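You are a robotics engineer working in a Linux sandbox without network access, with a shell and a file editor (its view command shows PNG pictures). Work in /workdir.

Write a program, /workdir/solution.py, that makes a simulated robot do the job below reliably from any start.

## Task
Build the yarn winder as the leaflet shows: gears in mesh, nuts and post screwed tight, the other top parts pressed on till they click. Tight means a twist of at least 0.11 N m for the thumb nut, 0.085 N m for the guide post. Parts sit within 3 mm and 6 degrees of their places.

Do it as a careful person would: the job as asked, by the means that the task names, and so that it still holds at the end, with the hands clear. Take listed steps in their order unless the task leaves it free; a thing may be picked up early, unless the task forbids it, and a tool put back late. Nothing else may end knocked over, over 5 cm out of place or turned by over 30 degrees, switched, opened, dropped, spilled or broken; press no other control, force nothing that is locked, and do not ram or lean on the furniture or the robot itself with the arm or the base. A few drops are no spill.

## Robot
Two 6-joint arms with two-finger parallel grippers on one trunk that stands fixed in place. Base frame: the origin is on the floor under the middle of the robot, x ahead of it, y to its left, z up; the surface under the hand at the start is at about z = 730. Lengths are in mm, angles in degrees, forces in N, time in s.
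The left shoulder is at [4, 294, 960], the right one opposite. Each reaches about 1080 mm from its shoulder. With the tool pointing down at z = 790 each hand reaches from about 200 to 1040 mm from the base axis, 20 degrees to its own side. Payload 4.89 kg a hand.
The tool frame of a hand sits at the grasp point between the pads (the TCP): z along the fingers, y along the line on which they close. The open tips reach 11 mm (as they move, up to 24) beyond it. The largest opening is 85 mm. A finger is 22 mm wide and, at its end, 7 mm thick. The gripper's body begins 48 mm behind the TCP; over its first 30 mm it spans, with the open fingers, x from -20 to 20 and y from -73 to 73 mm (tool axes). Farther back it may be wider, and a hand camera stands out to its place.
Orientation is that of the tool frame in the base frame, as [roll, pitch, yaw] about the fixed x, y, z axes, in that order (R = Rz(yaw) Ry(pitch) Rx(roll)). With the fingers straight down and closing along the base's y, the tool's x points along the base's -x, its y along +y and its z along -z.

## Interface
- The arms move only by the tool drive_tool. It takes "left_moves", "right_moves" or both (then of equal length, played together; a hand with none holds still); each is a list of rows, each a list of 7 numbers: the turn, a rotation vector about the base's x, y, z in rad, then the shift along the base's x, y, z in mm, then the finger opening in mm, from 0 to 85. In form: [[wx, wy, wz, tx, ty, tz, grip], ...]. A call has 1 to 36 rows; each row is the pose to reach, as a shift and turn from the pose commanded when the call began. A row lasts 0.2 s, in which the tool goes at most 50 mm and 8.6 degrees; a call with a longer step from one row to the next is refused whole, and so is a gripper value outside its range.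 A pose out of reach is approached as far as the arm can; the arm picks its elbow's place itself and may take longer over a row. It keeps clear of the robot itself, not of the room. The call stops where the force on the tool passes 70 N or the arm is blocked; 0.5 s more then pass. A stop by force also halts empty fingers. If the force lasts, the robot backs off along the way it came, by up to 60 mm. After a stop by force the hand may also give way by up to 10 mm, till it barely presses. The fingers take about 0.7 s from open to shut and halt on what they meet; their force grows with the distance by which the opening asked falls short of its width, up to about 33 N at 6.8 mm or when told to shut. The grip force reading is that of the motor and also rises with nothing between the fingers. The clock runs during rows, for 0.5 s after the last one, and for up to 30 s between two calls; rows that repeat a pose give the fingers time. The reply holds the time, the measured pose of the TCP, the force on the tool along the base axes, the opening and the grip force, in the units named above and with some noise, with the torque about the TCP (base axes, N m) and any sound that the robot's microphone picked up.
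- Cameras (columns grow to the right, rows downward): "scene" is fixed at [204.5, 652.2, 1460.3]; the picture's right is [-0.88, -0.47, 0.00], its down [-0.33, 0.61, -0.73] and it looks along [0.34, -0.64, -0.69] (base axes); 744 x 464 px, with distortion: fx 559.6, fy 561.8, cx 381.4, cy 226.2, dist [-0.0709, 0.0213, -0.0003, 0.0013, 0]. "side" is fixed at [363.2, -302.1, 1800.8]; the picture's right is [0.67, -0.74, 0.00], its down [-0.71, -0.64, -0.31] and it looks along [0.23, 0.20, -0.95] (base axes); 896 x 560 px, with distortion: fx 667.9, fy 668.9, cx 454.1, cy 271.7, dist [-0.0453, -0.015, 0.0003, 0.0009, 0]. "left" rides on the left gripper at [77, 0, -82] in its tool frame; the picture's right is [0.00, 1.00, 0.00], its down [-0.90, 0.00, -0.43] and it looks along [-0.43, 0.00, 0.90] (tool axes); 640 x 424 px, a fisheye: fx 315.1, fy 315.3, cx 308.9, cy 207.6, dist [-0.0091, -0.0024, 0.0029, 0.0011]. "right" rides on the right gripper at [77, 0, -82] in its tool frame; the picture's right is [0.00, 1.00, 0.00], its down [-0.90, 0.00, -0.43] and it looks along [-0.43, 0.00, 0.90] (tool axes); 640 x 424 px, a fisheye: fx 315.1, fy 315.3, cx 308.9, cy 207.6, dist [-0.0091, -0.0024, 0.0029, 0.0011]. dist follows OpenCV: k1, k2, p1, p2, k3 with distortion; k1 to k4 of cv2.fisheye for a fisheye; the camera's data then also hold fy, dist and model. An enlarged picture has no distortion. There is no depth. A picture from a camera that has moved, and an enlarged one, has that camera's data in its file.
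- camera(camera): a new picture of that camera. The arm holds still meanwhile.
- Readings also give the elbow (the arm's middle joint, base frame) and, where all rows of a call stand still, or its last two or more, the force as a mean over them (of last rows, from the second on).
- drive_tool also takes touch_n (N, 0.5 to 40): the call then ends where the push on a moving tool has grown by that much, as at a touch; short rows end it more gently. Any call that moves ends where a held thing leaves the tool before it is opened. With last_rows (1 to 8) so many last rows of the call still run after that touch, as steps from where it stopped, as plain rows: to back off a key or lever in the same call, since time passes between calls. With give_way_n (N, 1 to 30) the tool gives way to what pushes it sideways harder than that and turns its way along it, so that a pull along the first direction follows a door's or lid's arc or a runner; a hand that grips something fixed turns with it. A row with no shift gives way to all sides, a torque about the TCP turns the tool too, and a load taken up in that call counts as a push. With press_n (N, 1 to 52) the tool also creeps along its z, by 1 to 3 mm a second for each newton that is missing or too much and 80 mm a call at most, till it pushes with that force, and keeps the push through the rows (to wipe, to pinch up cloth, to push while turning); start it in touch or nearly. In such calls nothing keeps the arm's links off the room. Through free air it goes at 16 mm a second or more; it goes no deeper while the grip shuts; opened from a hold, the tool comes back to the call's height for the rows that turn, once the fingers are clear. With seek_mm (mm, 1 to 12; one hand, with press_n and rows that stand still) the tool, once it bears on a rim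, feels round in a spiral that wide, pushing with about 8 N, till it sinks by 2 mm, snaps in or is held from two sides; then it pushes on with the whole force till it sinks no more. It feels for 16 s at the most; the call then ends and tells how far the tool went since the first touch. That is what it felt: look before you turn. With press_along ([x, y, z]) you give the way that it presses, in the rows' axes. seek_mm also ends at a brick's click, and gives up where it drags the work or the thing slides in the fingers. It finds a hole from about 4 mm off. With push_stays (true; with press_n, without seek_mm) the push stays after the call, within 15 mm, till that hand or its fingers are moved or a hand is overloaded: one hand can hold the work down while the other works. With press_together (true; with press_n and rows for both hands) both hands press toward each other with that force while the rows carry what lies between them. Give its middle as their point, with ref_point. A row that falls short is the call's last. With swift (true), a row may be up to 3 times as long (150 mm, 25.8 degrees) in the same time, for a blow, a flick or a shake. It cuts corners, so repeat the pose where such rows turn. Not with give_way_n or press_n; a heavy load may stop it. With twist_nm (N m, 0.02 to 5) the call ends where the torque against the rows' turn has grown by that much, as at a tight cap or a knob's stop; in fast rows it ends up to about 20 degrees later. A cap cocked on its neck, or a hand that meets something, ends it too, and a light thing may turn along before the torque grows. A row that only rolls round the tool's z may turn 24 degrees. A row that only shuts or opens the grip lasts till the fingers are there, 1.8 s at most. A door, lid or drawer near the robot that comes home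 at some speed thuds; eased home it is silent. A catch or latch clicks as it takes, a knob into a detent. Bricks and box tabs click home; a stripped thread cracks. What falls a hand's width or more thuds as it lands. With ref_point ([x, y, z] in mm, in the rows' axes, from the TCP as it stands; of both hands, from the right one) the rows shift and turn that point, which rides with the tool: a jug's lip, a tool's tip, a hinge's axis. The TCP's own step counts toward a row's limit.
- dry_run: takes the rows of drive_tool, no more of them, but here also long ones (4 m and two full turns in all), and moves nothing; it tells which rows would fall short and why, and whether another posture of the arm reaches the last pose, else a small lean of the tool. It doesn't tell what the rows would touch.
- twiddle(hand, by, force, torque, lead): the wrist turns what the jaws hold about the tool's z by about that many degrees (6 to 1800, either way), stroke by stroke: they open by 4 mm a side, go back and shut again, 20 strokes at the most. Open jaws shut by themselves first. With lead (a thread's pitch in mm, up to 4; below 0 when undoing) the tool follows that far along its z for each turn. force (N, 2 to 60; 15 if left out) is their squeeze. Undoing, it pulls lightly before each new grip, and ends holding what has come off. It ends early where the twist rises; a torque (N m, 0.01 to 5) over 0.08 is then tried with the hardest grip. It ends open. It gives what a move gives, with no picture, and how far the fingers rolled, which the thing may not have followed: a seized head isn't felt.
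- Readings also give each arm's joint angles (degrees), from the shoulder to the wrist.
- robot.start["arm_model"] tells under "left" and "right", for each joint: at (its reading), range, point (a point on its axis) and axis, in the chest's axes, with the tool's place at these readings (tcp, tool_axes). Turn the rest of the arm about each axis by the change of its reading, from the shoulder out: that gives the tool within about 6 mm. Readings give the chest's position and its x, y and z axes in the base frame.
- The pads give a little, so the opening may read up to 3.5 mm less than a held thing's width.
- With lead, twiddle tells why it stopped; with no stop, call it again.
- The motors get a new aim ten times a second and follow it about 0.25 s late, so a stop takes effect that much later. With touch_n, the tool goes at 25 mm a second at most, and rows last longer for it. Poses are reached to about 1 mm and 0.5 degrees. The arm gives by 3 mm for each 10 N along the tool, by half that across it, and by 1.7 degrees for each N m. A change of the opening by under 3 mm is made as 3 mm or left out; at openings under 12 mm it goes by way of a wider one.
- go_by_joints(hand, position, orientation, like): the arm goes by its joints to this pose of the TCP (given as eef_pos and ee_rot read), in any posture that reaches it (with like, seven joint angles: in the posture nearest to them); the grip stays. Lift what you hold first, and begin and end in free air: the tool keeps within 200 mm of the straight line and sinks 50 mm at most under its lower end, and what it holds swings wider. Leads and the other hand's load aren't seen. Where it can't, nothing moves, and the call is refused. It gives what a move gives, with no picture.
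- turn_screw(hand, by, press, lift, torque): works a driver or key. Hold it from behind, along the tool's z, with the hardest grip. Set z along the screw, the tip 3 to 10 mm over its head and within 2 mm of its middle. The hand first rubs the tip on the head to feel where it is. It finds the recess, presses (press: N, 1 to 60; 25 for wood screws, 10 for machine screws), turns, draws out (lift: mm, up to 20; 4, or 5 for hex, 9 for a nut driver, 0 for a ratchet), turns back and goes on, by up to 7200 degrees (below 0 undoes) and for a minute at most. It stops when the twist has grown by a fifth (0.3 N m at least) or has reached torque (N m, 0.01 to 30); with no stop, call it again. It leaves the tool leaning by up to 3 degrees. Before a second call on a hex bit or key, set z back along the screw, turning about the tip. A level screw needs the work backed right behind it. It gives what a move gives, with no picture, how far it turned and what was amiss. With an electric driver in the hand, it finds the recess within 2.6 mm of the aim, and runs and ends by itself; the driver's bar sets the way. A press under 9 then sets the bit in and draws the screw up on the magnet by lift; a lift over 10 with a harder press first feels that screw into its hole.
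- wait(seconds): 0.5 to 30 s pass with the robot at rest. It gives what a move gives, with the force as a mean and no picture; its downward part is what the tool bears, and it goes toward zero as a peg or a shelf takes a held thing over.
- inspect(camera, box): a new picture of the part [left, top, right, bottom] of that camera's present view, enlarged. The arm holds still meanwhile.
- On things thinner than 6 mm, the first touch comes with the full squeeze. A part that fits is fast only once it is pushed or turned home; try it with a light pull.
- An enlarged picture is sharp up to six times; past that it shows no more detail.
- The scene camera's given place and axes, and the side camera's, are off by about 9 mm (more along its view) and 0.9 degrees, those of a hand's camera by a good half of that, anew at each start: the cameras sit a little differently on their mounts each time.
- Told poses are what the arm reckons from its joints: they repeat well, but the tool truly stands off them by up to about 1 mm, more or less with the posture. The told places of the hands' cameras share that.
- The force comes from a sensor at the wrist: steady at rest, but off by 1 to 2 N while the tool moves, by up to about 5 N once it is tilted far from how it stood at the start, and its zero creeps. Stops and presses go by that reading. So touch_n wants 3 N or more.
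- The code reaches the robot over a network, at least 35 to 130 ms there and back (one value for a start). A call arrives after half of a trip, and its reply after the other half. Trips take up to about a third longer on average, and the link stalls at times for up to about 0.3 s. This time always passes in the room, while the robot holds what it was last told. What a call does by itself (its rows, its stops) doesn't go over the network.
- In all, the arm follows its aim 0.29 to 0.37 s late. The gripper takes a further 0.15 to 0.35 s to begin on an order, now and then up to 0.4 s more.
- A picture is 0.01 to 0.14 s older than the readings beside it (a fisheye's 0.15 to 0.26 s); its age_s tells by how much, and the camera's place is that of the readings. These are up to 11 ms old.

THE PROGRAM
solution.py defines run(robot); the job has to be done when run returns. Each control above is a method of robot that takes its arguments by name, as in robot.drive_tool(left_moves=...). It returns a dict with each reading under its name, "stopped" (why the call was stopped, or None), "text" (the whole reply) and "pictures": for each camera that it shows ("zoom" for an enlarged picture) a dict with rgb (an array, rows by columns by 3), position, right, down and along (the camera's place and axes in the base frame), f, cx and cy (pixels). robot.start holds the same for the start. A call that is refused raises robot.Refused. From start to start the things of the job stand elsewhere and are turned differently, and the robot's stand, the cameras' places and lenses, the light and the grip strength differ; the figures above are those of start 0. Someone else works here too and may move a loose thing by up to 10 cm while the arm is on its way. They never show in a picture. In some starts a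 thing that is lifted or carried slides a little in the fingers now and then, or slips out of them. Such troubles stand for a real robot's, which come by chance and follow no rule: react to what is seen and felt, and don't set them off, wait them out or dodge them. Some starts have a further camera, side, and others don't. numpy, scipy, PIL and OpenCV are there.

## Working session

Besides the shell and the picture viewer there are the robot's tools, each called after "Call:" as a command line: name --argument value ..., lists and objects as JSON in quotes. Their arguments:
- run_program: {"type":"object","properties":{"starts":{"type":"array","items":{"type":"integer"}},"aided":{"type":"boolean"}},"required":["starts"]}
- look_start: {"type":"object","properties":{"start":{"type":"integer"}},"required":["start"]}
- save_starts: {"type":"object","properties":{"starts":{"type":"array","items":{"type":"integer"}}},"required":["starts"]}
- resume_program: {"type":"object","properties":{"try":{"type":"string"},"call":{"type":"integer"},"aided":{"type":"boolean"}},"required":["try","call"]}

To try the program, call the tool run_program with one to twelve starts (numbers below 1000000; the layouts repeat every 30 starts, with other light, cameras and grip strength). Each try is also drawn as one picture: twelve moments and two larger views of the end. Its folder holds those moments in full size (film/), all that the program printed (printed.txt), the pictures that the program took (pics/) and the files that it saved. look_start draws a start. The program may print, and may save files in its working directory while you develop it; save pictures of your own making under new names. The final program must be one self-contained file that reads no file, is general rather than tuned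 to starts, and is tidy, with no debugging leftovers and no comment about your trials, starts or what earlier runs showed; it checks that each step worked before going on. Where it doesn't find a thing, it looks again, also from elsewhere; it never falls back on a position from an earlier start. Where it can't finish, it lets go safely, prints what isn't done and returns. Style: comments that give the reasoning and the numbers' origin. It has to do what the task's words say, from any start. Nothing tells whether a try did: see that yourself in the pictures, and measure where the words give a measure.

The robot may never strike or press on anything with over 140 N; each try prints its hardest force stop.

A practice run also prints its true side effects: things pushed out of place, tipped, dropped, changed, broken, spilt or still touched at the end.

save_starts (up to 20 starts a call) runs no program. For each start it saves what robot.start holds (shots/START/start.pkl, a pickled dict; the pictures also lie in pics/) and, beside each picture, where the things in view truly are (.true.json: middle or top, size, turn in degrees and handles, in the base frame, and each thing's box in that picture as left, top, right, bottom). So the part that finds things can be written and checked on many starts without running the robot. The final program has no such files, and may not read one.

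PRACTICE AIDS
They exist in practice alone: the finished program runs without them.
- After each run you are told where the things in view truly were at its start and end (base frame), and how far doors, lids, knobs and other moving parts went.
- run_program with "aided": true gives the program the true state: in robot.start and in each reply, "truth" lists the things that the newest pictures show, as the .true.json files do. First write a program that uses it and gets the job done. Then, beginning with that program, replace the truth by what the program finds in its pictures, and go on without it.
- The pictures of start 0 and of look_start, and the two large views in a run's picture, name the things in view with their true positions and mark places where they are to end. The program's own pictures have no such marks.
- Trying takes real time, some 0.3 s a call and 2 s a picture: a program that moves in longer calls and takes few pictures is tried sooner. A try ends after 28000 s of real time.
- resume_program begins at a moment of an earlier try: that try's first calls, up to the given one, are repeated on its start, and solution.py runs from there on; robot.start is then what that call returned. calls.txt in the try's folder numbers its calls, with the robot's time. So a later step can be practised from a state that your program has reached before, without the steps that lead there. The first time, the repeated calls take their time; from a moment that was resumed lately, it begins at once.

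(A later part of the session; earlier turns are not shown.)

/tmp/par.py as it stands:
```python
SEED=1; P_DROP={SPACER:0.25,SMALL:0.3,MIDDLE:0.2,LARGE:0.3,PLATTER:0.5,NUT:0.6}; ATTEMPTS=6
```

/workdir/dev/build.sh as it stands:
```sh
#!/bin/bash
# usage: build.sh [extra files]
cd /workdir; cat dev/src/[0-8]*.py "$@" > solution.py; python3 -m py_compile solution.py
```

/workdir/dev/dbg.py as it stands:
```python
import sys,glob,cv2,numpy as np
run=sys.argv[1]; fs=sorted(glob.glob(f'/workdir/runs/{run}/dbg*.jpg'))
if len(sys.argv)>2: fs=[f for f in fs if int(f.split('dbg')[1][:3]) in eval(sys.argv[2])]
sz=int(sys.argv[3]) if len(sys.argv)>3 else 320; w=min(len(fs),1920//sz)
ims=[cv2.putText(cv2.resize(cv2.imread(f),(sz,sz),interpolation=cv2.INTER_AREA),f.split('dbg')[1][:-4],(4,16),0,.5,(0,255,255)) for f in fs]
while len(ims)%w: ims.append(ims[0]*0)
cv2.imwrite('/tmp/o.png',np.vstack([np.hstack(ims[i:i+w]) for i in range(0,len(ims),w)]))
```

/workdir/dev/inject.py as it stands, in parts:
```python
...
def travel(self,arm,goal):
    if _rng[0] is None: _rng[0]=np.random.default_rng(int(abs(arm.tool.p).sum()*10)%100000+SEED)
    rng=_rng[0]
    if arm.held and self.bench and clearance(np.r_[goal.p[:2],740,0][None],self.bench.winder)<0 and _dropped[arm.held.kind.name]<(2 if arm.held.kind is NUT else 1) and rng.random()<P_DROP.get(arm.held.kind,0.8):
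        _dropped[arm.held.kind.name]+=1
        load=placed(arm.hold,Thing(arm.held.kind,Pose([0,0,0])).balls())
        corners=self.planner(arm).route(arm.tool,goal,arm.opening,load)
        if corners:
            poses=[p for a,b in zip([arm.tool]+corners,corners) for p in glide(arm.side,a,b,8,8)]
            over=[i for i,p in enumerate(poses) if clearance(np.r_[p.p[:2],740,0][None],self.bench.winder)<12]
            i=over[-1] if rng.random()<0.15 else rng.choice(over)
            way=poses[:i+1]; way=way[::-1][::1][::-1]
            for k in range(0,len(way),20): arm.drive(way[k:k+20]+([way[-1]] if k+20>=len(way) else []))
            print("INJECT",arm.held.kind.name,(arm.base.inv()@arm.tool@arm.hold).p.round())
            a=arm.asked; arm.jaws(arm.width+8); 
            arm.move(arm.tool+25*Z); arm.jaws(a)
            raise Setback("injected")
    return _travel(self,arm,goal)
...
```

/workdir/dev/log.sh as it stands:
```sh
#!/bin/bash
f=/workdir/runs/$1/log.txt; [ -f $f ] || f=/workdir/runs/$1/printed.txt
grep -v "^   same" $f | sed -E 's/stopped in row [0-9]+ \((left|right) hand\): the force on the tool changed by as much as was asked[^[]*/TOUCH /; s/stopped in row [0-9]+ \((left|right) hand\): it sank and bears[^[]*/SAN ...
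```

```bash
cd /workdir && echo "SEED=2; P_DROP={k:0 for k in KINDS}; P_DROP[NUT]=0.35; P_DROP[POST]=0.3" > /tmp/par.py && sed -i 's/rng.random()<0.15 else/rng.random()<0.3 else/' dev/inject.py && dev/build.sh dev/devrun.py /tmp/par.py dev/inject.py
```

```text
(no output)
```

Call:
run_program --starts '[11,12,13,15,16,17,18,19]' --aided true

```text
start 11: the program ran to its end; ended at 1637 s after 636 calls; force stops 0; side effects: none; picture: runs/021_start11/film.png
truly, at the start (base frame, mm): gear spacer middle [595.0, -156.0, 735.0], turned -117.0 degrees; gear spacer middle [912.0, -53.0, 735.0], turned -114.0 degrees; gear spacer middle [818.0, -213.0, 735.0], turned -156.0 degrees; large gear middle [735.0, -224.0, 745.0], turned 90.0 degrees; middle gear middle [878.0, -295.0, 741.0], turned 117.0 degrees; small gear middle [616.0, -374.0, 755.0], turned -163.0 degrees; thumb nut middle [743.0, 186.0, 736.0], turned 156.0 degrees; thumb nut middle [597.0, 2.0, 736.0], turned 12.0 degrees; thumb nut middle [588.0, 127.0, 736.0], turned -153.0 degrees; crank handle middle [829.0, -490.0, 741.0], turned -153.0 degrees; yarn platter middle [958.0, 283.0, 738.0], turned -119.0 degrees; winding cone middle [738.0, 385.0, 752.0], turned 171.0 degrees; tension spool middle [820.0, -415.0, 741.0], turned 72.0 degrees; guide post middle [870.0, 29.0, 740.0], turned -140.0 degrees; guide eye middle [610.0, 332.0, 738.0], turned -152.0 degrees
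truly, at the end (base frame, mm): gear spacer middle [770.0, 14.0, 755.0], turned -120.0 degrees; gear spacer middle [770.0, -105.0, 755.0], turned -113.0 degrees; gear spacer middle [770.0, -32.0, 755.0], turned -111.0 degrees; large gear middle [770.0, -105.0, 775.0], turned -89.0 degrees; middle gear middle [770.0, -32.0, 771.0], turned 139.0 degrees; small gear middle [770.0, 14.0, 785.0], turned -149.0 degrees; thumb nut middle [770.0, -105.0, 790.0], turned 115.0 degrees; thumb nut middle [770.0, -32.0, 789.0], turned 43.0 degrees; thumb nut middle [770.0, 14.0, 824.0], turned -153.0 degrees; crank handle middle [771.0, -136.0, 797.0], turned 80.0 degrees; yarn platter middle [770.0, 14.0, 808.0], turned -163.0 degrees; winding cone middle [770.0, 14.0, 850.0], turned -1.0 degrees; tension spool middle [805.0, 102.0, 765.0], turned 152.0 degrees; guide post middle [740.0, 102.0, 791.0], turned -102.0 degrees; guide eye middle [740.0, 102.0, 838.0], turned 90.0 degrees
SETBACK the spacer isn't what the jaws shut on
SETBACK injected
SETBACK the guide post slipped from the fingers
SETBACK the tension spool doesn't take hold on its pin
The yarn winder is built.

start 12: the program ran to its end; ended at 1412 s after 598 calls; force stops 0; side effects: none; picture: runs/021_start12/film.png
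truly, at the start (base frame, mm): gear spacer middle [595.0, -131.0, 735.0], turned -14.0 degrees; gear spacer middle [730.0, -435.0, 735.0], turned 28.0 degrees; gear spacer middle [637.0, -87.0, 735.0], turned 82.0 degrees; large gear middle [702.0, -264.0, 745.0], turned 175.0 degrees; middle gear middle [888.0, -423.0, 741.0], turned 109.0 degrees; small gear middle [784.0, -363.0, 755.0], turned 29.0 degrees; thumb nut middle [851.0, 262.0, 736.0], turned -74.0 degrees; thumb nut middle [509.0, 28.0, 736.0], turned -34.0 degrees; thumb nut middle [731.0, 171.0, 736.0], turned 34.0 degrees; crank handle middle [809.0, 57.0, 741.0], turned 118.0 degrees; yarn platter middle [829.0, -114.0, 738.0], turned -16.0 degrees; winding cone middle [683.0, 369.0, 752.0], turned 71.0 degrees; tension spool middle [464.0, -258.0, 741.0], turned -109.0 degrees; guide post middle [581.0, 291.0, 740.0], turned 179.0 degrees; guide eye middle [754.0, 383.0, 738.0], turned -177.0 degrees
truly, at the end (base frame, mm): gear spacer middle [720.0, -32.0, 755.0], turned 16.0 degrees; gear spacer middle [720.0, 14.0, 755.0], turned 17.0 degrees; gear spacer middle [720.0, -105.0, 755.0], turned 96.0 degrees; large gear middle [720.0, -105.0, 775.0], turned -91.0 degrees; middle gear middle [720.0, -32.0, 771.0], turned 121.0 degrees; small gear middle [720.0, 14.0, 785.0], turned 60.0 degrees; thumb nut middle [745.0, -38.0, 776.0], turned -111.0 degrees; thumb nut middle [673.0, -74.0, 761.0], turned -127.0 degrees; thumb nut middle [720.0, -32.0, 789.0], turned 49.0 degrees; crank handle middle [809.0, 57.0, 741.0], turned 118.0 degrees; yarn platter middle [829.0, -114.0, 738.0], turned -16.0 degrees; winding cone middle [683.0, 369.0, 752.0], turned 71.0 degrees; tension spool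 middle [464.0, -258.0, 741.0], turned -109.0 degrees; guide post middle [581.0, 291.0, 740.0], turned 179.0 degrees; guide eye middle [754.0, 383.0, 738.0], turned -177.0 degrees; braiding bobbin middle [655.0, 467.0, 748.0], turned -90.0 degrees
SETBACK the hand was stopped on its way: stopped in row 5 (right hand): the held thing left the to
SETBACK the large gear slipped from the fingers
SETBACK injected
SETBACK the thumb nut slipped from the fingers
SETBACK injected
SETBACK the thumb nut slipped from the fingers
SETBACK no thumb nut is to be seen
SETBACK index -1 is out of bounds for axis 0 with size 0
SETBACK Traceback (most recent call last):
  File "solution.py", line 1951, in persist
    return 
SETBACK no thumb nut is to be seen
SETBACK no thumb nut is to be seen
SETBACK no thumb nut is to be seen
SETBACK no thumb nut is to be seen
SETBACK no thumb nut is to be seen
SETBACK no thumb nut is to be seen
Stopped because no thumb nut is to be seen. Not done: thumb nut on the right axle, platter

start 13: the program ran to its end; ended at 1684 s after 625 calls; force stops 0; side effects: none; picture: runs/021_start13/film.png
truly, at the start (base frame, mm): gear spacer middle [551.0, -394.0, 735.0], turned -53.0 degrees; gear spacer middle [604.0, -272.0, 735.0], turned 113.0 degrees; gear spacer middle [756.0, -444.0, 735.0], turned 153.0 degrees; large gear middle [833.0, -259.0, 745.0], turned 90.0 degrees; middle gear middle [609.0, -572.0, 741.0], turned 64.0 degrees; small gear middle [619.0, -392.0, 755.0], turned -48.0 degrees; thumb nut middle [578.0, 268.0, 736.0], turned 22.0 degrees; thumb nut middle [756.0, 57.0, 736.0], turned -60.0 degrees; thumb nut middle [878.0, 130.0, 736.0], turned -49.0 degrees; crank handle middle [846.0, -92.0, 741.0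], turned 18.0 degrees; yarn platter middle [582.0, -86.0, 738.0], turned -99.0 degrees; winding cone middle [708.0, 152.0, 752.0], turned 25.0 degrees; tension spool middle [847.0, -466.0, 741.0], turned 17.0 degrees; guide post middle [602.0, 172.0, 740.0], turned -65.0 degrees; guide eye middle [492.0, -36.0, 738.0], turned 167.0 degrees; braiding bobbin middle [655.0, 367.0, 748.0], turned -90.0 degrees
truly, at the end (base frame, mm): gear spacer middle [720.0, -87.0, 755.0], turned -40.0 degrees; gear spacer middle [720.0, -205.0, 755.0], turned 113.0 degrees; gear spacer middle [720.0, -132.0, 755.0], turned -163.0 degrees; large gear middle [720.0, -205.0, 775.0], turned -91.0 degrees; middle gear middle [720.0, -132.0, 771.0], turned 141.0 degrees; small gear middle [720.0, -87.0, 785.0], turned -29.0 degrees; thumb nut middle [720.0, -87.0, 824.0], turned 79.0 degrees; thumb nut middle [720.0, -132.0, 790.0], turned -12.0 degrees; thumb nut middle [720.0, -205.0, 790.0], turned -44.0 degrees; crank handle middle [720.0, -236.0, 797.0], turned 147.0 degrees; yarn platter middle [720.0, -87.0, 808.0], turned -99.0 degrees; winding cone middle [720.0, -87.0, 850.0], turned -77.0 degrees; tension spool middle [755.0, 2.0, 765.0], turned 18.0 degrees; guide post middle [690.0, 2.0, 791.0], turned -81.0 degrees; guide eye middle [690.0, 2.0, 838.0], turned -93.0 degrees; braiding bobbin middle [655.0, 433.0, 748.0], turned -90.0 degrees
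SETBACK the hand was stopped on its way: stopped in row 10 (left hand): the held thing left the to
SETBACK the thumb nut slipped from the fingers
SETBACK the tension spool doesn't take hold on its pin
The yarn winder is built.

start 15: the program ran to its end; ended at 1924 s after 786 calls; force stops 0; side effects: none; picture: runs/021_start15/film.png
truly, at the start (base frame, mm): gear spacer middle [770.0, 27.0, 735.0], turned 46.0 degrees; gear spacer middle [808.0, -426.0, 735.0], turned 21.0 degrees; gear spacer middle [720.0, -374.0, 735.0], turned 120.0 degrees; large gear middle [467.0, -218.0, 745.0], turned -61.0 degrees; middle gear middle [771.0, -208.0, 741.0], turned -18.0 degrees; small gear middle [775.0, -124.0, 755.0], turned -8.0 degrees; thumb nut middle [585.0, -61.0, 736.0], turned 95.0 degrees; thumb nut middle [769.0, 239.0, 736.0], turned -87.0 degrees; thumb nut middle [453.0, 54.0, 736.0], turned -174.0 degrees; crank handle middle [667.0, -285.0, 741.0], turned 26.0 degrees; yarn platter middle [506.0, 257.0, 738.0], turned 109.0 degrees; winding cone middle [619.0, 206.0, 752.0], turned -80.0 degrees; tension spool middle [738.0, -312.0, 741.0], turned -8.0 degrees; guide post middle [531.0, 12.0, 740.0], turned -106.0 degrees; guide eye middle [719.0, 356.0, 738.0], turned 39.0 degrees; yarn winder leaflet middle [934.0, -37.0, 863.0], turned -93.0 degrees
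truly, at the end (base frame, mm): gear spacer middle [670.0, -105.0, 755.0], turned 79.0 degrees; gear spacer middle [670.0, 13.0, 755.0], turned -21.0 degrees; gear spacer middle [670.0, -32.0, 755.0], turned 150.0 degrees; large gear middle [670.0, -105.0, 775.0], turned -88.0 degrees; middle gear middle [670.0, -32.0, 771.0], turned 38.0 degrees; small gear middle [670.0, 14.0, 785.0], turned 31.0 degrees; thumb nut middle [670.0, -32.0, 790.0], turned 105.0 degrees; thumb nut middle [670.0, 13.0, 824.0], turned -79.0 degrees; thumb nut middle [670.0, -105.0, 790.0], turned -155.0 degrees; crank handle middle [671.0, -136.0, 797.0], turned 79.0 degrees; yarn platter middle [670.0, 14.0, 808.0], turned 80.0 degrees; winding cone middle [670.0, 14.0, 850.0], turned 85.0 degrees; tension spool middle [705.0, 102.0, 765.0], turned 69.0 degrees; guide post middle [640.0, 102.0, 791.0], turned 66.0 degrees; guide eye middle [640.0, 102.0, 838.0], turned 89.0 degrees; braiding bobbin middle [605.0, 467.0, 748.0], turned -90.0 degrees
SETBACK the thumb nut isn't what the jaws shut on
SETBACK the thumb nut isn't what the jaws shut on
SETBACK injected
SETBACK the thumb nut slipped from the fingers
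SETBACK the tension spool doesn't take hold on its pin
SETBACK the winding cone isn't where it was
SETBACK the winding cone isn't where it was
SETBACK the winding cone isn't where it was
SETBACK the winding cone isn't where it was
SETBACK the winding cone isn't where it was
SETBACK the winding cone isn't where it was
SETBACK the winding cone isn't where it was
SETBACK the winding cone isn't where it was
SETBACK the winding cone isn't where it was
SETBACK the winding cone isn't where it was
The yarn winder is built.

start 16: the program ran to its end; ended at 1458 s after 526 calls; force stops 0; side effects: none; picture: runs/021_start16/film.png
truly, at the start (base frame, mm): gear spacer middle [567.0, -266.0, 735.0], turned 94.0 degrees; gear spacer middle [526.0, -454.0, 735.0], turned 62.0 degrees; gear spacer middle [378.0, -158.0, 735.0], turned -26.0 degrees; large gear middle [827.0, -437.0, 745.0], turned -29.0 degrees; middle gear middle [627.0, -507.0, 741.0], turned 72.0 degrees; small gear middle [606.0, -417.0, 755.0], turned -93.0 degrees; thumb nut middle [762.0, 29.0, 736.0], turned 53.0 degrees; thumb nut middle [755.0, 355.0, 736.0], turned -79.0 degrees; thumb nut middle [476.0, -113.0, 736.0], turned 149.0 degrees; crank handle middle [633.0, -266.0, 741.0], turned -30.0 degrees; yarn platter middle [459.0, 170.0, 738.0], turned 108.0 degrees; winding cone middle [692.0, 147.0, 752.0], turned 66.0 degrees; tension spool middle [779.0, -236.0, 741.0], turned -124.0 degrees; guide post middle [682.0, 264.0, 740.0], turned -96.0 degrees; guide eye middle [586.0, 238.0, 738.0], turned 120.0 degrees
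truly, at the end (base frame, mm): gear spacer middle [620.0, -155.0, 755.0], turned 110.0 degrees; gear spacer middle [620.0, -37.0, 755.0], turned 58.0 degrees; gear spacer middle [620.0, -82.0, 755.0], turned 5.0 degrees; large gear middle [620.0, -155.0, 775.0], turned -88.0 degrees; middle gear middle [620.0, -82.0, 771.0], turned 119.0 degrees; small gear middle [620.0, -37.0, 785.0], turned -57.0 degrees; thumb nut middle [620.0, -155.0, 790.0], turned 86.0 degrees; thumb nut middle [620.0, -37.0, 824.0], turned -71.0 degrees; thumb nut middle [620.0, -82.0, 790.0], turned 180.0 degrees; crank handle middle [621.0, -186.0, 797.0], turned 26.0 degrees; yarn platter middle [620.0, -37.0, 808.0], turned 96.0 degrees; winding cone middle [620.0, -37.0, 850.0], turned -61.0 degrees; tension spool middle [655.0, 52.0, 765.0], turned -75.0 degrees; guide post middle [590.0, 52.0, 791.0], turned -48.0 degrees; guide eye middle [590.0, 52.0, 838.0], turned -90.0 degrees; braiding bobbin middle [555.0, 417.0, 748.0], turned -90.0 degrees
SETBACK injected
SETBACK the thumb nut slipped from the fingers
The yarn winder is built.

start 17: the program ran to its end; ended at 1599 s after 608 calls; force stops 0; side effects: none; picture: runs/021_start17/film.png
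truly, at the start (base frame, mm): gear spacer middle [530.0, 37.0, 735.0], turned 139.0 degrees; gear spacer middle [774.0, -356.0, 735.0], turned -122.0 degrees; gear spacer middle [847.0, -368.0, 735.0], turned -105.0 degrees; large gear middle [582.0, -254.0, 745.0], turned 130.0 degrees; middle gear middle [681.0, -492.0, 741.0], turned 40.0 degrees; small gear middle [795.0, -93.0, 755.0], turned -103.0 degrees; thumb nut middle [548.0, -77.0, 736.0], turned 92.0 degrees; thumb nut middle [812.0, 190.0, 736.0], turned -160.0 degrees; thumb nut middle [539.0, 244.0, 736.0], turned 1.0 degrees; crank handle middle [491.0, -67.0, 741.0], turned 127.0 degrees; yarn platter middle [479.0, 165.0, 738.0], turned 163.0 degrees; winding cone middle [696.0, 244.0, 752.0], turned -25.0 degrees; tension spool middle [819.0, -194.0, 741.0], turned 114.0 degrees; guide post middle [785.0, 129.0, 740.0], turned 14.0 degrees; guide eye middle [679.0, 143.0, 738.0], turned 51.0 degrees; braiding bobbin middle [605.0, 467.0, 748.0], turned -90.0 degrees
truly, at the end (base frame, mm): gear spacer middle [670.0, -105.0, 755.0], turned 139.0 degrees; gear spacer middle [670.0, -33.0, 755.0], turned -94.0 degrees; gear spacer middle [670.0, 13.0, 755.0], turned -108.0 degrees; large gear middle [670.0, -105.0, 775.0], turned -87.0 degrees; middle gear middle [670.0, -32.0, 771.0], turned 92.0 degrees; small gear middle [670.0, 13.0, 785.0], turned -77.0 degrees; thumb nut middle [670.0, -32.0, 790.0], turned 135.0 degrees; thumb nut middle [670.0, -105.0, 790.0], turned -153.0 degrees; thumb nut middle [670.0, 13.0, 824.0], turned 9.0 degrees; crank handle middle [672.0, -136.0, 797.0], turned 139.0 degrees; yarn platter middle [670.0, 13.0, 808.0], turned 159.0 degrees; winding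 cone middle [670.0, 13.0, 850.0], turned -60.0 degrees; tension spool middle [705.0, 102.0, 765.0], turned 133.0 degrees; guide post middle [640.0, 102.0, 791.0], turned -44.0 degrees; guide eye middle [640.0, 102.0, 838.0], turned -90.0 degrees; braiding bobbin middle [605.0, 467.0, 748.0], turned -90.0 degrees
SETBACK the small gear isn't where it was
SETBACK the tension spool doesn't take hold on its pin
SETBACK the guide eye isn't what the jaws shut on
The yarn winder is built.

start 18: the program ran to its end; ended at 2673 s after 1068 calls; force stops 0; side effects: none; picture: runs/021_start18/film.png
truly, at the start (base frame, mm): gear spacer middle [854.0, -396.0, 735.0], turned -148.0 degrees; gear spacer middle [820.0, -222.0, 735.0], turned 11.0 degrees; gear spacer middle [578.0, -332.0, 735.0], turned 61.0 degrees; large gear middle [657.0, -519.0, 745.0], turned 141.0 degrees; middle gear middle [596.0, -260.0, 741.0], turned 178.0 degrees; small gear middle [771.0, -418.0, 755.0], turned 179.0 degrees; thumb nut middle [848.0, 299.0, 736.0], turned -41.0 degrees; thumb nut middle [802.0, -30.0, 736.0], turned -179.0 degrees; thumb nut middle [796.0, 286.0, 736.0], turned -153.0 degrees; crank handle middle [789.0, -297.0, 741.0], turned -128.0 degrees; yarn platter middle [773.0, 114.0, 738.0], turned 90.0 degrees; winding cone middle [549.0, -11.0, 752.0], turned -158.0 degrees; tension spool middle [735.0, -358.0, 741.0], turned 65.0 degrees; guide post middle [532.0, 247.0, 740.0], turned 12.0 degrees; guide eye middle [572.0, 170.0, 738.0], turned -123.0 degrees
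truly, at the end (base frame, mm): gear spacer middle [670.0, -36.0, 755.0], turned -112.0 degrees; gear spacer middle [670.0, -155.0, 755.0], turned 10.0 degrees; gear spacer middle [670.0, -83.0, 755.0], turned 91.0 degrees; large gear middle [670.0, -155.0, 775.0], turned -90.0 degrees; middle gear middle [670.0, -82.0, 771.0], turned -142.0 degrees; small gear middle [670.0, -37.0, 785.0], turned -149.0 degrees; thumb nut middle [670.0, -155.0, 789.0], turned 168.0 degrees; thumb nut middle [670.0, -82.0, 790.0], turned -172.0 degrees; thumb nut middle [670.0, -37.0, 824.0], turned -33.0 degrees; crank handle middle [670.0, -186.0, 797.0], turned 60.0 degrees; yarn platter middle [670.0, -37.0, 808.0], turned 90.0 degrees; winding cone middle [670.0, -37.0, 850.0], turned -136.0 degrees; tension spool middle [705.0, 52.0, 765.0], turned -145.0 degrees; guide post middle [640.0, 52.0, 791.0], turned -9.0 degrees; guide eye middle [640.0, 52.0, 838.0], turned 90.0 degrees; braiding bobbin middle [605.0, 417.0, 748.0], turned -90.0 degrees
SETBACK injected
SETBACK the thumb nut slipped from the fingers
SETBACK the thumb nut isn't what the jaws shut on
SETBACK the thumb nut isn't what the jaws shut on
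SETBACK the thumb nut isn't what the jaws shut on
SETBACK the thumb nut isn't what the jaws shut on
SETBACK the thumb nut isn't what the jaws shut on
SETBACK the thumb nut isn't what the jaws shut on
SETBACK the thumb nut isn't what the jaws shut on
SETBACK the thumb nut isn't what the jaws shut on
SETBACK the thumb nut isn't what the jaws shut on
SETBACK drive_tool was refused: row 1 steps farther than a row can; nothing moved
SETBACK the tension spool doesn't take hold on its pin
SETBACK the tension spool isn't where it was
SETBACK the tension spool doesn't take hold on its pin
The yarn winder is built.

start 19: the program ran to its end; ended at 1339 s after 477 calls; force stops 0; side effects: none; picture: runs/021_start19/film.png
truly, at the start (base frame, mm): gear spacer middle [454.0, -133.0, 735.0], turned 34.0 degrees; gear spacer middle [718.0, -347.0, 735.0], turned -137.0 degrees; gear spacer middle [491.0, -341.0, 735.0], turned 124.0 degrees; large gear middle [738.0, -108.0, 745.0], turned 119.0 degrees; middle gear middle [365.0, -267.0, 741.0], turned 142.0 degrees; small gear middle [778.0, -330.0, 755.0], turned 148.0 degrees; thumb nut middle [521.0, 98.0, 736.0], turned -60.0 degrees; thumb nut middle [757.0, 243.0, 736.0], turned 158.0 degrees; thumb nut middle [730.0, 115.0, 736.0], turned -96.0 degrees; crank handle middle [669.0, -271.0, 741.0], turned -22.0 degrees; yarn platter middle [641.0, 147.0, 738.0], turned -13.0 degrees; winding cone middle [833.0, 338.0, 752.0], turned -59.0 degrees; tension spool middle [633.0, -386.0, 741.0], turned 124.0 degrees; guide post middle [404.0, 134.0, 740.0], turned 161.0 degrees; guide eye middle [672.0, 247.0, 738.0], turned 135.0 degrees; braiding bobbin middle [627.0, 417.0, 748.0], turned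 -90.0 degrees
truly, at the end (base frame, mm): gear spacer middle [620.0, -155.0, 755.0], turned 34.0 degrees; gear spacer middle [620.0, -82.0, 755.0], turned -93.0 degrees; gear spacer middle [620.0, -36.0, 755.0], turned 147.0 degrees; large gear middle [620.0, -155.0, 775.0], turned -89.0 degrees; middle gear middle [620.0, -82.0, 771.0], turned -162.0 degrees; small gear middle [620.0, -36.0, 785.0], turned 150.0 degrees; thumb nut middle [620.0, -82.0, 789.0], turned -75.0 degrees; thumb nut middle [620.0, -36.0, 824.0], turned 158.0 degrees; thumb nut middle [620.0, -155.0, 789.0], turned -128.0 degrees; crank handle middle [620.0, -186.0, 797.0], turned 90.0 degrees; yarn platter middle [620.0, -36.0, 808.0], turned -13.0 degrees; winding cone middle [620.0, -36.0, 850.0], turned 128.0 degrees; tension spool middle [655.0, 52.0, 765.0], turned -75.0 degrees; guide post middle [590.0, 52.0, 791.0], turned 51.0 degrees; guide eye middle [590.0, 52.0, 838.0], turned -88.0 degrees; braiding bobbin middle [555.0, 417.0, 748.0], turned -90.0 degrees
The yarn winder is built.
```

```bash
cd /workdir; dev/log.sh 021_start11 | grep -B6 -A5 "SETBACK the spacer"; echo ------; dev/log.sh 021_start15 | grep -B5 -A3 "SETBACK the thumb nut isn't what"; echo -----; dev/log.sh 021_start15 | grep -A100 "checkpoint guide eye" | head -60
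```

```text
== checkpoint put call 88 cpu 20
seen spacer on the middle axle [-0.07 0.04 -0.22] 0.0 0.9 T:[-0.2 -0.6 -0.4] tilt 0/0 yaw -111.0/45
== checkpoint spacer on the middle axle call 91 cpu 20
plan mount right (30, 0, 0, False) 36 [770. 14. 751.]
locate spacer right [ 595. -155.4 735.6] 0.64 T:[-0. -0.6 -0.6] tilt 0/0 yaw -117.0/0
grip 12.9 22 0.2 [-0. -0.1 -0.2] [-0.5, 0.4, 0.1]
SETBACK the spacer isn't what the jaws shut on
looked for spacer [] [[770.0, -31.0, 756.0], [770.0, -104.0, 756.0], [550.0, -232.0, 735.0]]
plan mount right (30, 0, 0, False) 36 [770. 14. 751.]
locate spacer right [ 550.7 -231.5 735.6] 0.63 T:[-0.7 -0.5 -0.6] tilt 0/0 yaw -124.0/0
grip 21.7 22 35.1 [-0. -0.8 -0. ] [-0.3, 0.2, 0.3]
hold spacer 0.63 [0.77 0.16 0.12] [-0. 0.2 -0. ] 21.7 T:[-0.3 0. -0.5] tilt 0/0 yaw -124.0/-0 dbg 9
------
== checkpoint large gear on the right axle call 162 cpu 36
locate thumb nut right [584.9 -61.2 736.7] 0.57 T:[ 0.1 0.2 -0.7] tilt 0/0 yaw 95.0/0
plan mount right (0, 0, 0, False) 38 [670. -32. 783.]
locate thumb nut right [584.7 -61.1 736.6] 0.6 T:[ 0.3 0.1 -0.6] tilt 0/0 yaw 95.0/0
grip 14.3 24 0.0 [ 0.3 0.4 -0.6] [0.3, -0.6, 0.8]
SETBACK the thumb nut isn't what the jaws shut on
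perched thumb nut 21 8 0.61 [-91.5 37.4 -13.5] T:[ 0.4 -1.1 -0.6] tilt 0/4 yaw 93.0/1
looked for thumb nut [] [[768.0, 240.0, 735.0], [452.0, 54.0, 735.0], [579.0, -9.0, 738.0]]
plan shift right (0, 0, 0, False) 38 [ 506. -126. 730.]
grip 15.6 24 1.0 [-0.3 0.1 -0.2] [-0.6, -1.4, 5.4]
SETBACK the thumb nut isn't what the jaws shut on
perched thumb nut 22 8 0.6 [-91.1 39.9 -14.2] T:[-0. -0.5 0.1] tilt 0/4 yaw 94.0/1
looked for thumb nut [] [[768.0, 240.0, 735.0], [452.0, 54.0, 735.0], [579.0, -6.0, 737.0]]
plan shift right (0, 0, 0, False) 38 [ 506. -126. 730.]
-----
== checkpoint guide eye on the front stud call 564 cpu 132
locate winding cone left [618.4 206.9 750.8] 0.58 T:[ 0.6 -0.9 1.2] tilt 94/94 yaw -80.0/101
plan shift left (0, -104, 0, False) 56 [483. 113. 754.]
locate winding cone left [618.3 206.6 750.8] 0.62 T:[ 0.7 -0.6 1.2] tilt 94/94 yaw -80.0/101
grip 42.1 42.4 31.3 [-0.8 0.6 -0.1] [-0.1, 0.0, 0.8]
hold winding cone 0.65 [ 0.05 -0.28 0.05] [-0. -0.4 0. ] 42.1 T:[0.9 0.1 1.5] tilt 94/93 yaw -73.0/99 dbg 63
hold winding cone 0.63 [-0.07 -0.35 0.08] [ 0. 0. -0.] 42.1 T:[0.5 0.3 1. ] tilt 94/94 yaw -53.0/121 dbg 64
set down [-0.3 -0.1 0. ] True [0.3, -0.1, 0.9]
locate winding cone left [506.7 75.4 750.9] 0.58 T:[ 0.3 -0.4 1.1] tilt 94/94 yaw 0.0/120
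plan stand right (180, 58, 0, False) 57 [505. 34. 730.]
locate winding cone right [508.1 76. 752.3] 0.25 T:[-1.1 -1. -0.3] tilt 94/94 yaw 0.0/122
SETBACK the winding cone isn't where it was
looked for winding cone [] [[507.0, 75.0, 751.0]]
locate winding cone left [506.3 75.5 750.9] 0.54 T:[ 0.7 -0.5 1.1] tilt 94/94 yaw 0.0/120
plan stand right (180, 58, 0, False) 57 [505. 34. 730.]
locate winding cone right [508.7 74.7 752.3] 0.25 T:[-1.7 0.3 -0.3] tilt 94/94 yaw 0.0/122
SETBACK the winding cone isn't where it was
looked for winding cone [] [[507.0, 75.0, 751.0]]
locate winding cone left [506.2 76.1 750.8] 0.57 T:[ 0.8 -1.1 1.2] tilt 94/94 yaw 0.0/120
plan stand right (180, 58, 0, False) 57 [505. 34. 730.]
locate winding cone right [508.6 74.2 752.5] 0.29 T:[-1.6 0.8 -0.5] tilt 94/94 yaw 0.0/122
SETBACK the winding cone isn't where it was
looked for winding cone [] [[507.0, 75.0, 751.0]]
locate winding cone left [506.6 76. 750.8] 0.56 T:[ 0.4 -1. 1.2] tilt 94/94 yaw 0.0/120
plan stand right (180, 58, 0, False) 57 [505. 34. 730.]
locate winding cone right [508.9 73.1 752.3] 0.29 T:[-1.9 1.9 -0.3] tilt 94/94 yaw 0.0/122
SETBACK the winding cone isn't where it was
looked for winding cone [] [[506.0, 76.0, 751.0]]
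locate winding cone right [506.3 75.5 752.4] 0.55 T:[ 0.7 -0.5 -0.4] tilt 94/94 yaw 0.0/120
plan stand right (180, 58, 0, False) 57 [505. 34. 730.]
locate winding cone right [509.4 74.4 752.3] 0.22 T:[-2.4 0.6 -0.3] tilt 94/94 yaw 0.0/123
SETBACK the winding cone isn't where it was
looked for winding cone [] [[506.0, 75.0, 751.0]]
locate winding cone left [506.4 76.2 750.8] 0.58 T:[ 0.6 -1.2 1.2] tilt 94/94 yaw 0.0/120
plan stand right (180, 58, 0, False) 57 [505. 34. 730.]
locate winding cone right [508.7 73.9 752.2] 0.28 T:[-1.7 1.1 -0.2] tilt 94/94 yaw 0.0/122
SETBACK the winding cone isn't where it was
looked for winding cone [] [[507.0, 75.0, 751.0]]
locate winding cone right [506.4 75.4 752.4] 0.56 T:[ 0.6 -0.4 -0.4] tilt 94/94 yaw 0.0/120
plan stand right (180, 58, 0, False) 57 [505. 34. 730.]
locate winding cone right [509.3 75. 752.4] 0.21 T:[-2.3 0. -0.4] tilt 94/94 yaw 0.0/123
SETBACK the winding cone isn't where it was
looked for winding cone [] [[508.0, 75.0, 751.0]]
locate winding cone left [506.5 75.9 750.8] 0.54 T:[ 0.5 -0.9 1.2] tilt 94/94 yaw 0.0/120
plan stand right (180, 58, 0, False) 57 [505. 34. 730.]
locate winding cone right [508.9 74.3 752.3] 0.25 T:[-1.9 0.7 -0.3] tilt 94/94 yaw 0.0/122
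SETBACK the winding cone isn't where it was
looked for winding cone [] [[506.0, 77.0, 751.0]]
locate winding cone left [506.6 76.4 750.8] 0.58 T:[ 0.4 -1.4 1.2] tilt 94/94 yaw 0.0/120
plan stand right (180, 58, 0, False) 57 [505. 34. 730.]
locate winding cone right [508.5 75.2 752.3] 0.26 T:[-1.5 -0.2 -0.3] tilt 94/94 yaw 0.0/122
SETBACK the winding cone isn't where it was
looked for winding cone [] [[507.0, 75.0, 751.0]]
locate winding cone left [506.6 75.9 750.8] 0.54 T:[ 0.4 -0.9 1.2] tilt 94/94 yaw 0.0/120
plan stand right (180, 58, 0, False) 57 [505. 34. 730.]
locate winding cone right [508.8 74.6 752.4] 0.26 T:[-1.8 0.4 -0.4] tilt 94/94 yaw 0.0/122
SETBACK the winding cone isn't where it was
looked for winding cone [] [[506.0, 76.0, 751.0]]
locate winding cone left [506.2 76.2 750.8] 0.56 T:[ 0.8 -1.2 1.2] tilt 94/94 yaw 0.0/120
plan stand right (180, 58, 0, False) 57 [505. 34. 730.]
```

```bash
cd /workdir && ls runs/021_start15/*lost.jpg | head -3; python3 dev/dbg.py 021_start15 "[65,66,69]" 500; cp /tmp/o.png /tmp/o1.png; dev/log.sh 021_start18 | grep -A45 "INJECT"
```

```text
runs/021_start15/dbg065lost.jpg
runs/021_start15/dbg066lost.jpg
runs/021_start15/dbg067lost.jpg
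INJECT thumb nut [ 0. -59. 52.]
SETBACK injected
SETBACK the thumb nut slipped from the fingers
perched thumb nut 27 8 0.11 [-91.1 69.6 11. ] T:[ 90.9 -55.5 29.2] tilt 0/115 yaw -172.0/107
looked for thumb nut [] [[669.0, -82.0, 788.0], [849.0, 298.0, 736.0], [755.0, 518.0, 736.0]]
locate thumb nut left [847.6 299.8 736.3] 0.61 T:[ 0.4 -0.8 -0.3] tilt 0/0 yaw -41.0/0
plan mount left (330, 0, 0, False) 38 [ 670. -155. 783.]
locate thumb nut left [847.8 299.1 736.3] 0.61 T:[ 0.2 -0.1 -0.3] tilt 0/0 yaw -41.0/0
grip 23.7 24 33.1 [-0.1 -0.1 -0.6] [-0.4, 0.2, 0.6]
hold thumb nut 0.7 [0.56 0.22 0.22] [0. 0.4 0. ] 23.7 T:[-0.1 -1.5 0.2] tilt 0/0 yaw -41.0/0 dbg 28
hold thumb nut 0.69 [-0.02 0.24 0.03] [ 0. 0.1 -0. ] 23.7 T:[-0. -1.2 0.3] tilt 1/0 yaw -71.0/-30 dbg 29
put on thumb nut on the right axle left [0.37 0.17 6.91] TOUCH [-1.7, 0.6, -1.1]
== checkpoint put call 272 cpu 81
twiddle [0.28 0.06 8.11] 1030.0 None [ 0. 0.6 -0. ]
twiddle [-0.13 0.12 0.95] 900.0 None [-0.5 0.7 0. ]
twiddle [-0.07 -0.1 1.05] 303.0 TIGHT [-0.1 -0.1 0. ]
seen thumb nut on the right axle [ 0.11 -0.01 -0.81] 0.0 0.39 T:[-0.6 -0.4 0.2] tilt 0/0 yaw 168.0/-30
== checkpoint thumb nut on the right axle call 280 cpu 81
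locate platter left [772.8 115.3 738. ] 0.59 T:[ 0.2 -1.3 0. ] tilt 0/0 yaw 90.0/0
plan mount left (345, 0, 0, False) 50 [670. -36. 800.]
locate platter left [773.1 114.8 737.9] 0.54 T:[-0.1 -0.8 0.1] tilt 0/0 yaw 90.0/0
grip 34.8 35.8 32.9 [1. 0.5 0.2] [-0.8, 0.9, 2.2]
hold platter 0.6 [-0.13 0.24 0.5 ] [-0. -0.3 0. ] 34.8 T:[ 0.3 -0.8 -0.2] tilt 0/0 yaw 90.0/0 dbg 31
hold platter 0.65 [-0.13 0.15 0.3 ] [-0. -0.2 0. ] 34.8 T:[0.6 0.1 0.2] tilt 0/0 yaw 90.0/0 dbg 32
put on platter on the tall axle left [ 0.51 -0.31 1.38] TOUCH [-0.6, 0.5, 1.3]
== checkpoint put call 295 cpu 83
press 14 [671.7 -36.4 829.8] None [-3.6, 2.1, 12.7]
press 19 [671.7 -36.5 829.8] None [-4.9, 3.3, 18.6]
 [ 304 heard snap ]
press 20 [670.8 -37.3 840.7] None [-4.2, 0.7, 18.2]
seen platter on the tall axle [0.15 0.13 0.83] 0.0 0.54 T:[-0.4 -0.4 -0.6] tilt 0/0 yaw 90.0/0
== checkpoint platter on the tall axle call 308 cpu 84
locate thumb nut left [753.2 520.4 736.3] 0.41 T:[ -83.2 -602.4 53.7] tilt 0/0 yaw -172.0/0
plan mount left (315, 0, 0, False) 38 [670. -36. 817.]
locate thumb nut left [753.3 522.5 736.3] 0.37 T:[ -83.3 -604.5 53.7] tilt 0/0 yaw -172.0/0
grip 26.0 24 33.8 [-0.2 -0. 0.4] [-0.5, 0.8, 0.3]
SETBACK the thumb nut isn't what the jaws shut on
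perched thumb nut 34 8 0.46 [ -38.5 -118.5 4.7] T:[-0.1 -0.5 1.4] tilt 180/4 yaw -30.0/154
looked for thumb nut [] [[669.0, -82.0, 788.0], [670.0, -155.0, 790.0], [632.0, -215.0, 756.0]]
plan shift right (60, -14, 0, False) 38 [ 506. -176. 728.]
grip 13.3 24 3.8 [0.3 0.3 0.3] [-1.7, -0.9, 6.0]
SETBACK the thumb nut isn't what the jaws shut on
perched thumb nut 35 8 0.48 [ -37.2 -117.6 5.1] T:[-0.3 -1.4 1. ] tilt 180/4 yaw -32.0/154
looked for thumb nut [] [[669.0, -82.0, 788.0], [670.0, -155.0, 790.0], [633.0, -214.0, 756.0]]
plan shift right (60, -14, 0, False) 38 [ 506. -176. 728.]
grip 15.2 24 0.6 [-0.7 0. 0.2] [-0.7, -0.7, 3.2]
```

View /tmp/o1.png

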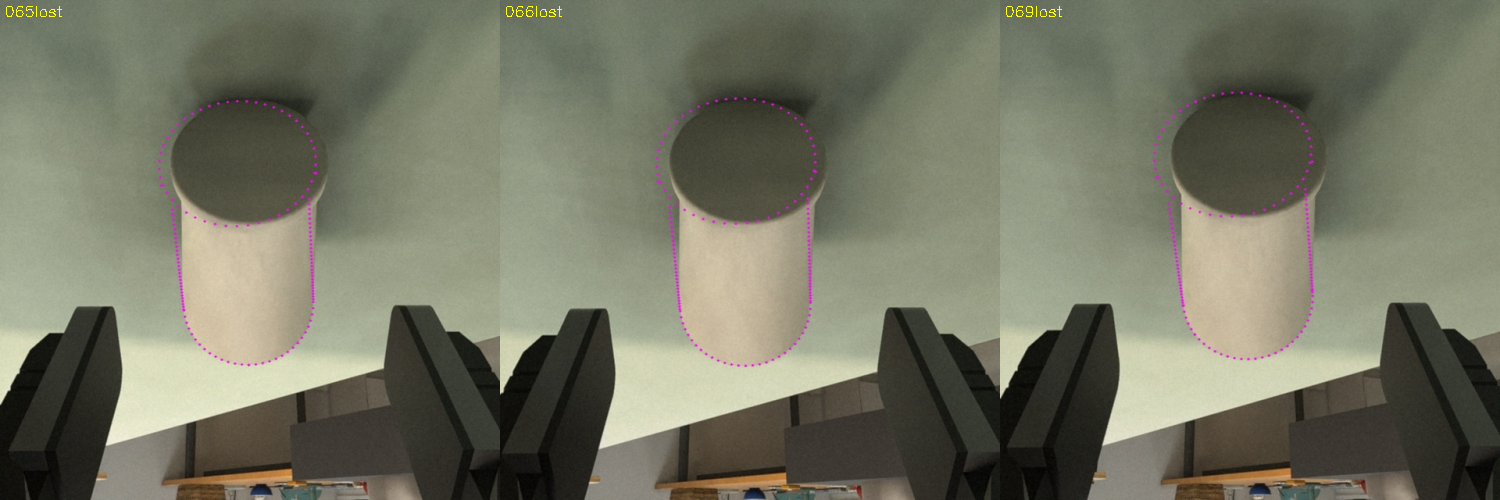

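```bash
cd /workdir && dev/log.sh 021_start18 | grep -B22 -A4 "was refused"; echo ....; dev/log.sh 021_start18 | grep -A60 "checkpoint guide post" | grep -v "^press" | head -52
```

```text
SETBACK the thumb nut isn't what the jaws shut on
perched thumb nut 43 8 0.51 [ -30.8 -116.3 4.9] T:[-0.7 -1.7 1.2] tilt 180/5 yaw -32.0/155
looked for thumb nut [] [[669.0, -82.0, 788.0], [670.0, -155.0, 790.0], [640.0, -212.0, 756.0]]
plan shift right (60, 0, 0, False) 38 [ 506. -176. 728.]
grip 20.0 24 19.9 [-0.2 0.7 -0.5] [-0.3, 0.3, -0.1]
hold thumb nut 0.4 [2.33 2. 0.16] [ 0. 0.2 -0. ] 20.0 T:[2.1 0.8 0.6] tilt 179/5 yaw -31.0/155 dbg 44
hold thumb nut 0.32 [ 0.29 1.73 -0.08] [-0. 0.2 0. ] 20.0 T:[2.4 1.6 0.4] tilt 174/0 yaw -51.0/135 dbg 45
set down [-0.2 0.4 3.3] True [-0.2, 0.7, 0.7]
locate thumb nut right [ 505.9 -173.6 734.5] 0.6 T:[ 1.1 -0.4 1.5] tilt 180/180 yaw -51.0/0
plan lay right (105, 58, 0, False) 38 [ 500. -179. 740.]
locate thumb nut right [ 506.7 -175.7 734.5] 0.55 T:[0.3 1.7 1.5] tilt 180/180 yaw -51.0/0
grip 23.7 24 27.1 [-0.1 0. 0. ] [-1.8, 0.2, -0.8]
hold thumb nut 0.6 [-0.05 -0.49 -0.16] [-0. -0.1 -0. ] 23.7 T:[0. 1.8 2. ] tilt 180/180 yaw -51.0/-180 dbg 46
hold thumb nut 0.57 [-0.16 -0.4 -0.14] [-0. -4. -0.] 23.7 T:[-0.9 -0.5 1.8] tilt 90/86 yaw -66.0/116 dbg 47
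set down [0.5 0.2 0.8] True [-0.4, -0.1, 0.4]
locate thumb nut right [ 504.8 -179. 740. ] 0.49 T:[ 1.2 -0. 1. ] tilt 90/90 yaw -64.0/26
plan stand left (180, 58, 0, False) 38 [ 506. -176. 730.]
locate thumb nut left [ 507.3 -177.9 741.8] 0.38 T:[-1.3 -1.1 -0.8] tilt 90/90 yaw -64.0/25
grip 24.1 24.0 33.3 [ 0.1 -0.1 -0.9] [-0.4, -0.7, 0.0]
hold thumb nut 0.73 [0.92 0.17 1.7 ] [ 0. 0.1 -0. ] 24.1 T:[ 0.4 -0.1 1.1] tilt 90/90 yaw -64.0/115 dbg 48
hold thumb nut 0.77 [ 0.01 0.2 -0.04] [-0. 0.2 0. ] 24.1 T:[-1.5 -1.3 -0.5] tilt 0/0 yaw 17.0/140 dbg 49
set down [0.1 0. 5.7] True [-2.6, 1.8, 1.6]
SETBACK drive_tool was refused: row 1 steps farther than a row can; nothing moved
locate thumb nut right [ 505.2 -175. 734.5] 0.61 T:[ 0.8 -1. 1.5] tilt 0/0 yaw 17.0/0
plan mount right (75, 0, 0, False) 38 [669. -36. 816.]
locate thumb nut right [ 505.2 -176. 734.5] 0.67 T:[0.8 0. 1.5] tilt 0/0 yaw 17.0/0
grip 24.1 24 27.2 [-0. -0.1 -0.4] [-0.7, 0.3, 0.6]
....
== checkpoint guide post on the front stud call 722 cpu 348
locate tension spool right [ 734. -357.9 740. ] 0.45 T:[ 1. -0.1 1. ] tilt 90/90 yaw 65.0/155
plan stand right (180, 58, 0, False) 38 [ 546. -296. 728.]
locate tension spool right [ 734. -357.3 739.9] 0.57 T:[ 1. -0.7 1.1] tilt 90/90 yaw 65.0/155
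grip 24.1 24.0 32.9 [-0.3 0. -0.3] [-1.7, -0.2, -0.4]
hold tension spool 0.54 [ 2.33 -0.28 -0.97] [-0. 0.1 0. ] 24.1 T:[ 3.2 -1.1 2.1] tilt 90/90 yaw 65.0/169 dbg 58
hold tension spool 0.72 [-2.94 -0.2 2.69] [ 0. -0.2 0. ] 24.1 T:[ 2. -0. 0.9] tilt 179/0 yaw 91.0/180 dbg 59
set down [-0.2 0.3 0.5] True [-0.8, 0.2, 2.8]
plan mount left (315, 0, 0, False) 38 [705. 53. 750.]
locate tension spool left [ 548.5 -295.6 744.7] 0.6 T:[-0.5 -0.4 0.3] tilt 180/0 yaw 91.0/0
grip 23.7 24 27.1 [-0.2 0.5 -0.1] [-1.3, 0.5, 0.9]
hold tension spool 0.74 [0.83 0.21 0.19] [-0. -0.4 -0. ] 23.7 T:[-0.4 -0.7 -0. ] tilt 180/0 yaw 92.0/-180 dbg 60
hold tension spool 0.77 [-0.08 0.23 0.09] [-0. 0.1 0. ] 23.7 T:[-0.2 -1.7 0.6] tilt 180/0 yaw 92.0/-180 dbg 61
put on tension spool on the rear pin left [-0.3 0.22 -0.36] None [-2.8, 1.5, 5.4]
== checkpoint put call 753 cpu 353
seen tension spool on the rear pin [-0.14 -0.01 0.19] 0.0 0.67 T:[-0.2 -0.7 -0. ] tilt 180/0 yaw 93.0/-180
SETBACK the tension spool doesn't take hold on its pin
hold tension spool 0.73 [-0. 0.45 0.21] [ 0. -0.2 -0. ] 23.7 T:[-0.3 -1.1 0.5] tilt 180/180 yaw 93.0/-180 dbg 63
hold tension spool 0.74 [-0.08 0.23 0.11] [ 0. -0.1 -0. ] 23.1 T:[ 0.2 -0.3 0.4] tilt 180/180 yaw 93.0/-180 dbg 64
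set down [ 0.7 -0.6 -0.1] True [-1.5, 0.0, 2.0]
plan lay right (0, 58, 0, False) 38 [ 491. -181. 740.]
locate tension spool right [ 546.2 -296.7 743.1] 0.64 T:[ 2.8 0.7 21.9] tilt 180/0 yaw 93.0/0
grip 24.1 24 27.6 [ 0.6 -0.3 -1.1] [-0.9, 0.3, 1.6]
hold tension spool 0.83 [-0.07 -0.27 -0.32] [-0. -0.1 0. ] 24.1 T:[ 1.6 -0.4 1.4] tilt 180/180 yaw 93.0/180 dbg 65
hold tension spool 0.84 [-0.01 -0.23 -0. ] [ 0. -0.1 0. ] 24.1 T:[0.6 0.1 1.6] tilt 90/90 yaw 110.0/-166 dbg 66
set down [ 0.1 -0. 1.4] True [-0.7, -0.4, 0.8]
locate tension spool right [ 505.6 -177. 740. ] 0.44 T:[1.4 0. 1. ] tilt 90/90 yaw 110.0/20
plan stand left (180, 58, 0, False) 38 [ 506. -176. 730.]
locate tension spool left [ 519.1 -159.6 741.8] 0.01 T:[-50.1 51.6 0.2] tilt 90/90 yaw 107.0/176
SETBACK the tension spool isn't where it was
looked for tension spool [] [[462.0, -98.0, 742.0]]
locate tension spool right [462.4 -98.8 740. ] 0.39 T:[0.6 0.8 1. ] tilt 90/90 yaw 106.0/15
plan stand right (180, 58, 0, False) 38 [ 505. -136. 728.]
locate tension spool right [461.7 -98.1 739.9] 0.52 T:[1.3 0.1 1.1] tilt 90/90 yaw 106.0/16
grip 24.1 24.0 27.4 [-0.1 0.6 -0.1] [-0.6, -0.6, 1.1]
hold tension spool 0.51 [ 3.17 -0.68 -1.88] [-0. 0.1 -0. ] 24.1 T:[4. 1.5 1.5] tilt 90/90 yaw 106.0/100 dbg 68
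hold tension spool 0.83 [-2.99 -0.33 2.85] [-0. 0.1 0. ] 24.1 T:[ 1.5 -1.6 1.1] tilt 180/0 yaw -6.0/120 dbg 69
set down [-0. 0.4 1.1] True [0.3, -0.1, 3.4]
plan mount left (330, 0, 0, False) 38 [705. 53. 750.]
locate tension spool left [ 507.6 -136.4 744.7] 0.61 T:[-1.6 -0.6 15.3] tilt 180/0 yaw -6.0/0
grip 23.7 24 33.0 [ 0.6 0.4 -0.2] [-1.0, 0.2, 1.0]
hold tension spool 0.78 [0.4 0.24 0.06] [-0. -0.2 -0. ] 23.7 T:[ 0.3 -0.3 0.3] tilt 180/0 yaw -6.0/120 dbg 70
hold tension spool 0.75 [-0.04 0.19 0.03] [0. 0. 0.] 23.7 T:[-0.1 -0.5 1.2] tilt 180/0 yaw -21.0/105 dbg 71
put on tension spool on the rear pin left [-0.53 0.05 -0.39] TOUCH [-1.4, 0.5, 1.7]
== checkpoint put call 840 cpu 363
seen tension spool on the rear pin [-0.1 -0.04 0.61] -0.0 0.6 T:[-0.1 -0.6 31.6] tilt 180/0 yaw -21.0/105
SETBACK the tension spool doesn't take hold on its pin
hold tension spool 0.66 [ 0.46 -0.01 -0.02] [-0. -0.5 -0. ] 23.7 T:[ 0.5 -0.9 -0.7] tilt 180/180 yaw -20.0/105 dbg 73
hold tension spool 0.69 [-0.02 0.15 0.03] [-0. -0.2 -0. ] 23.7 T:[ 0.9 -0.7 -0.6] tilt 179/180 yaw -5.0/120 dbg 74
```

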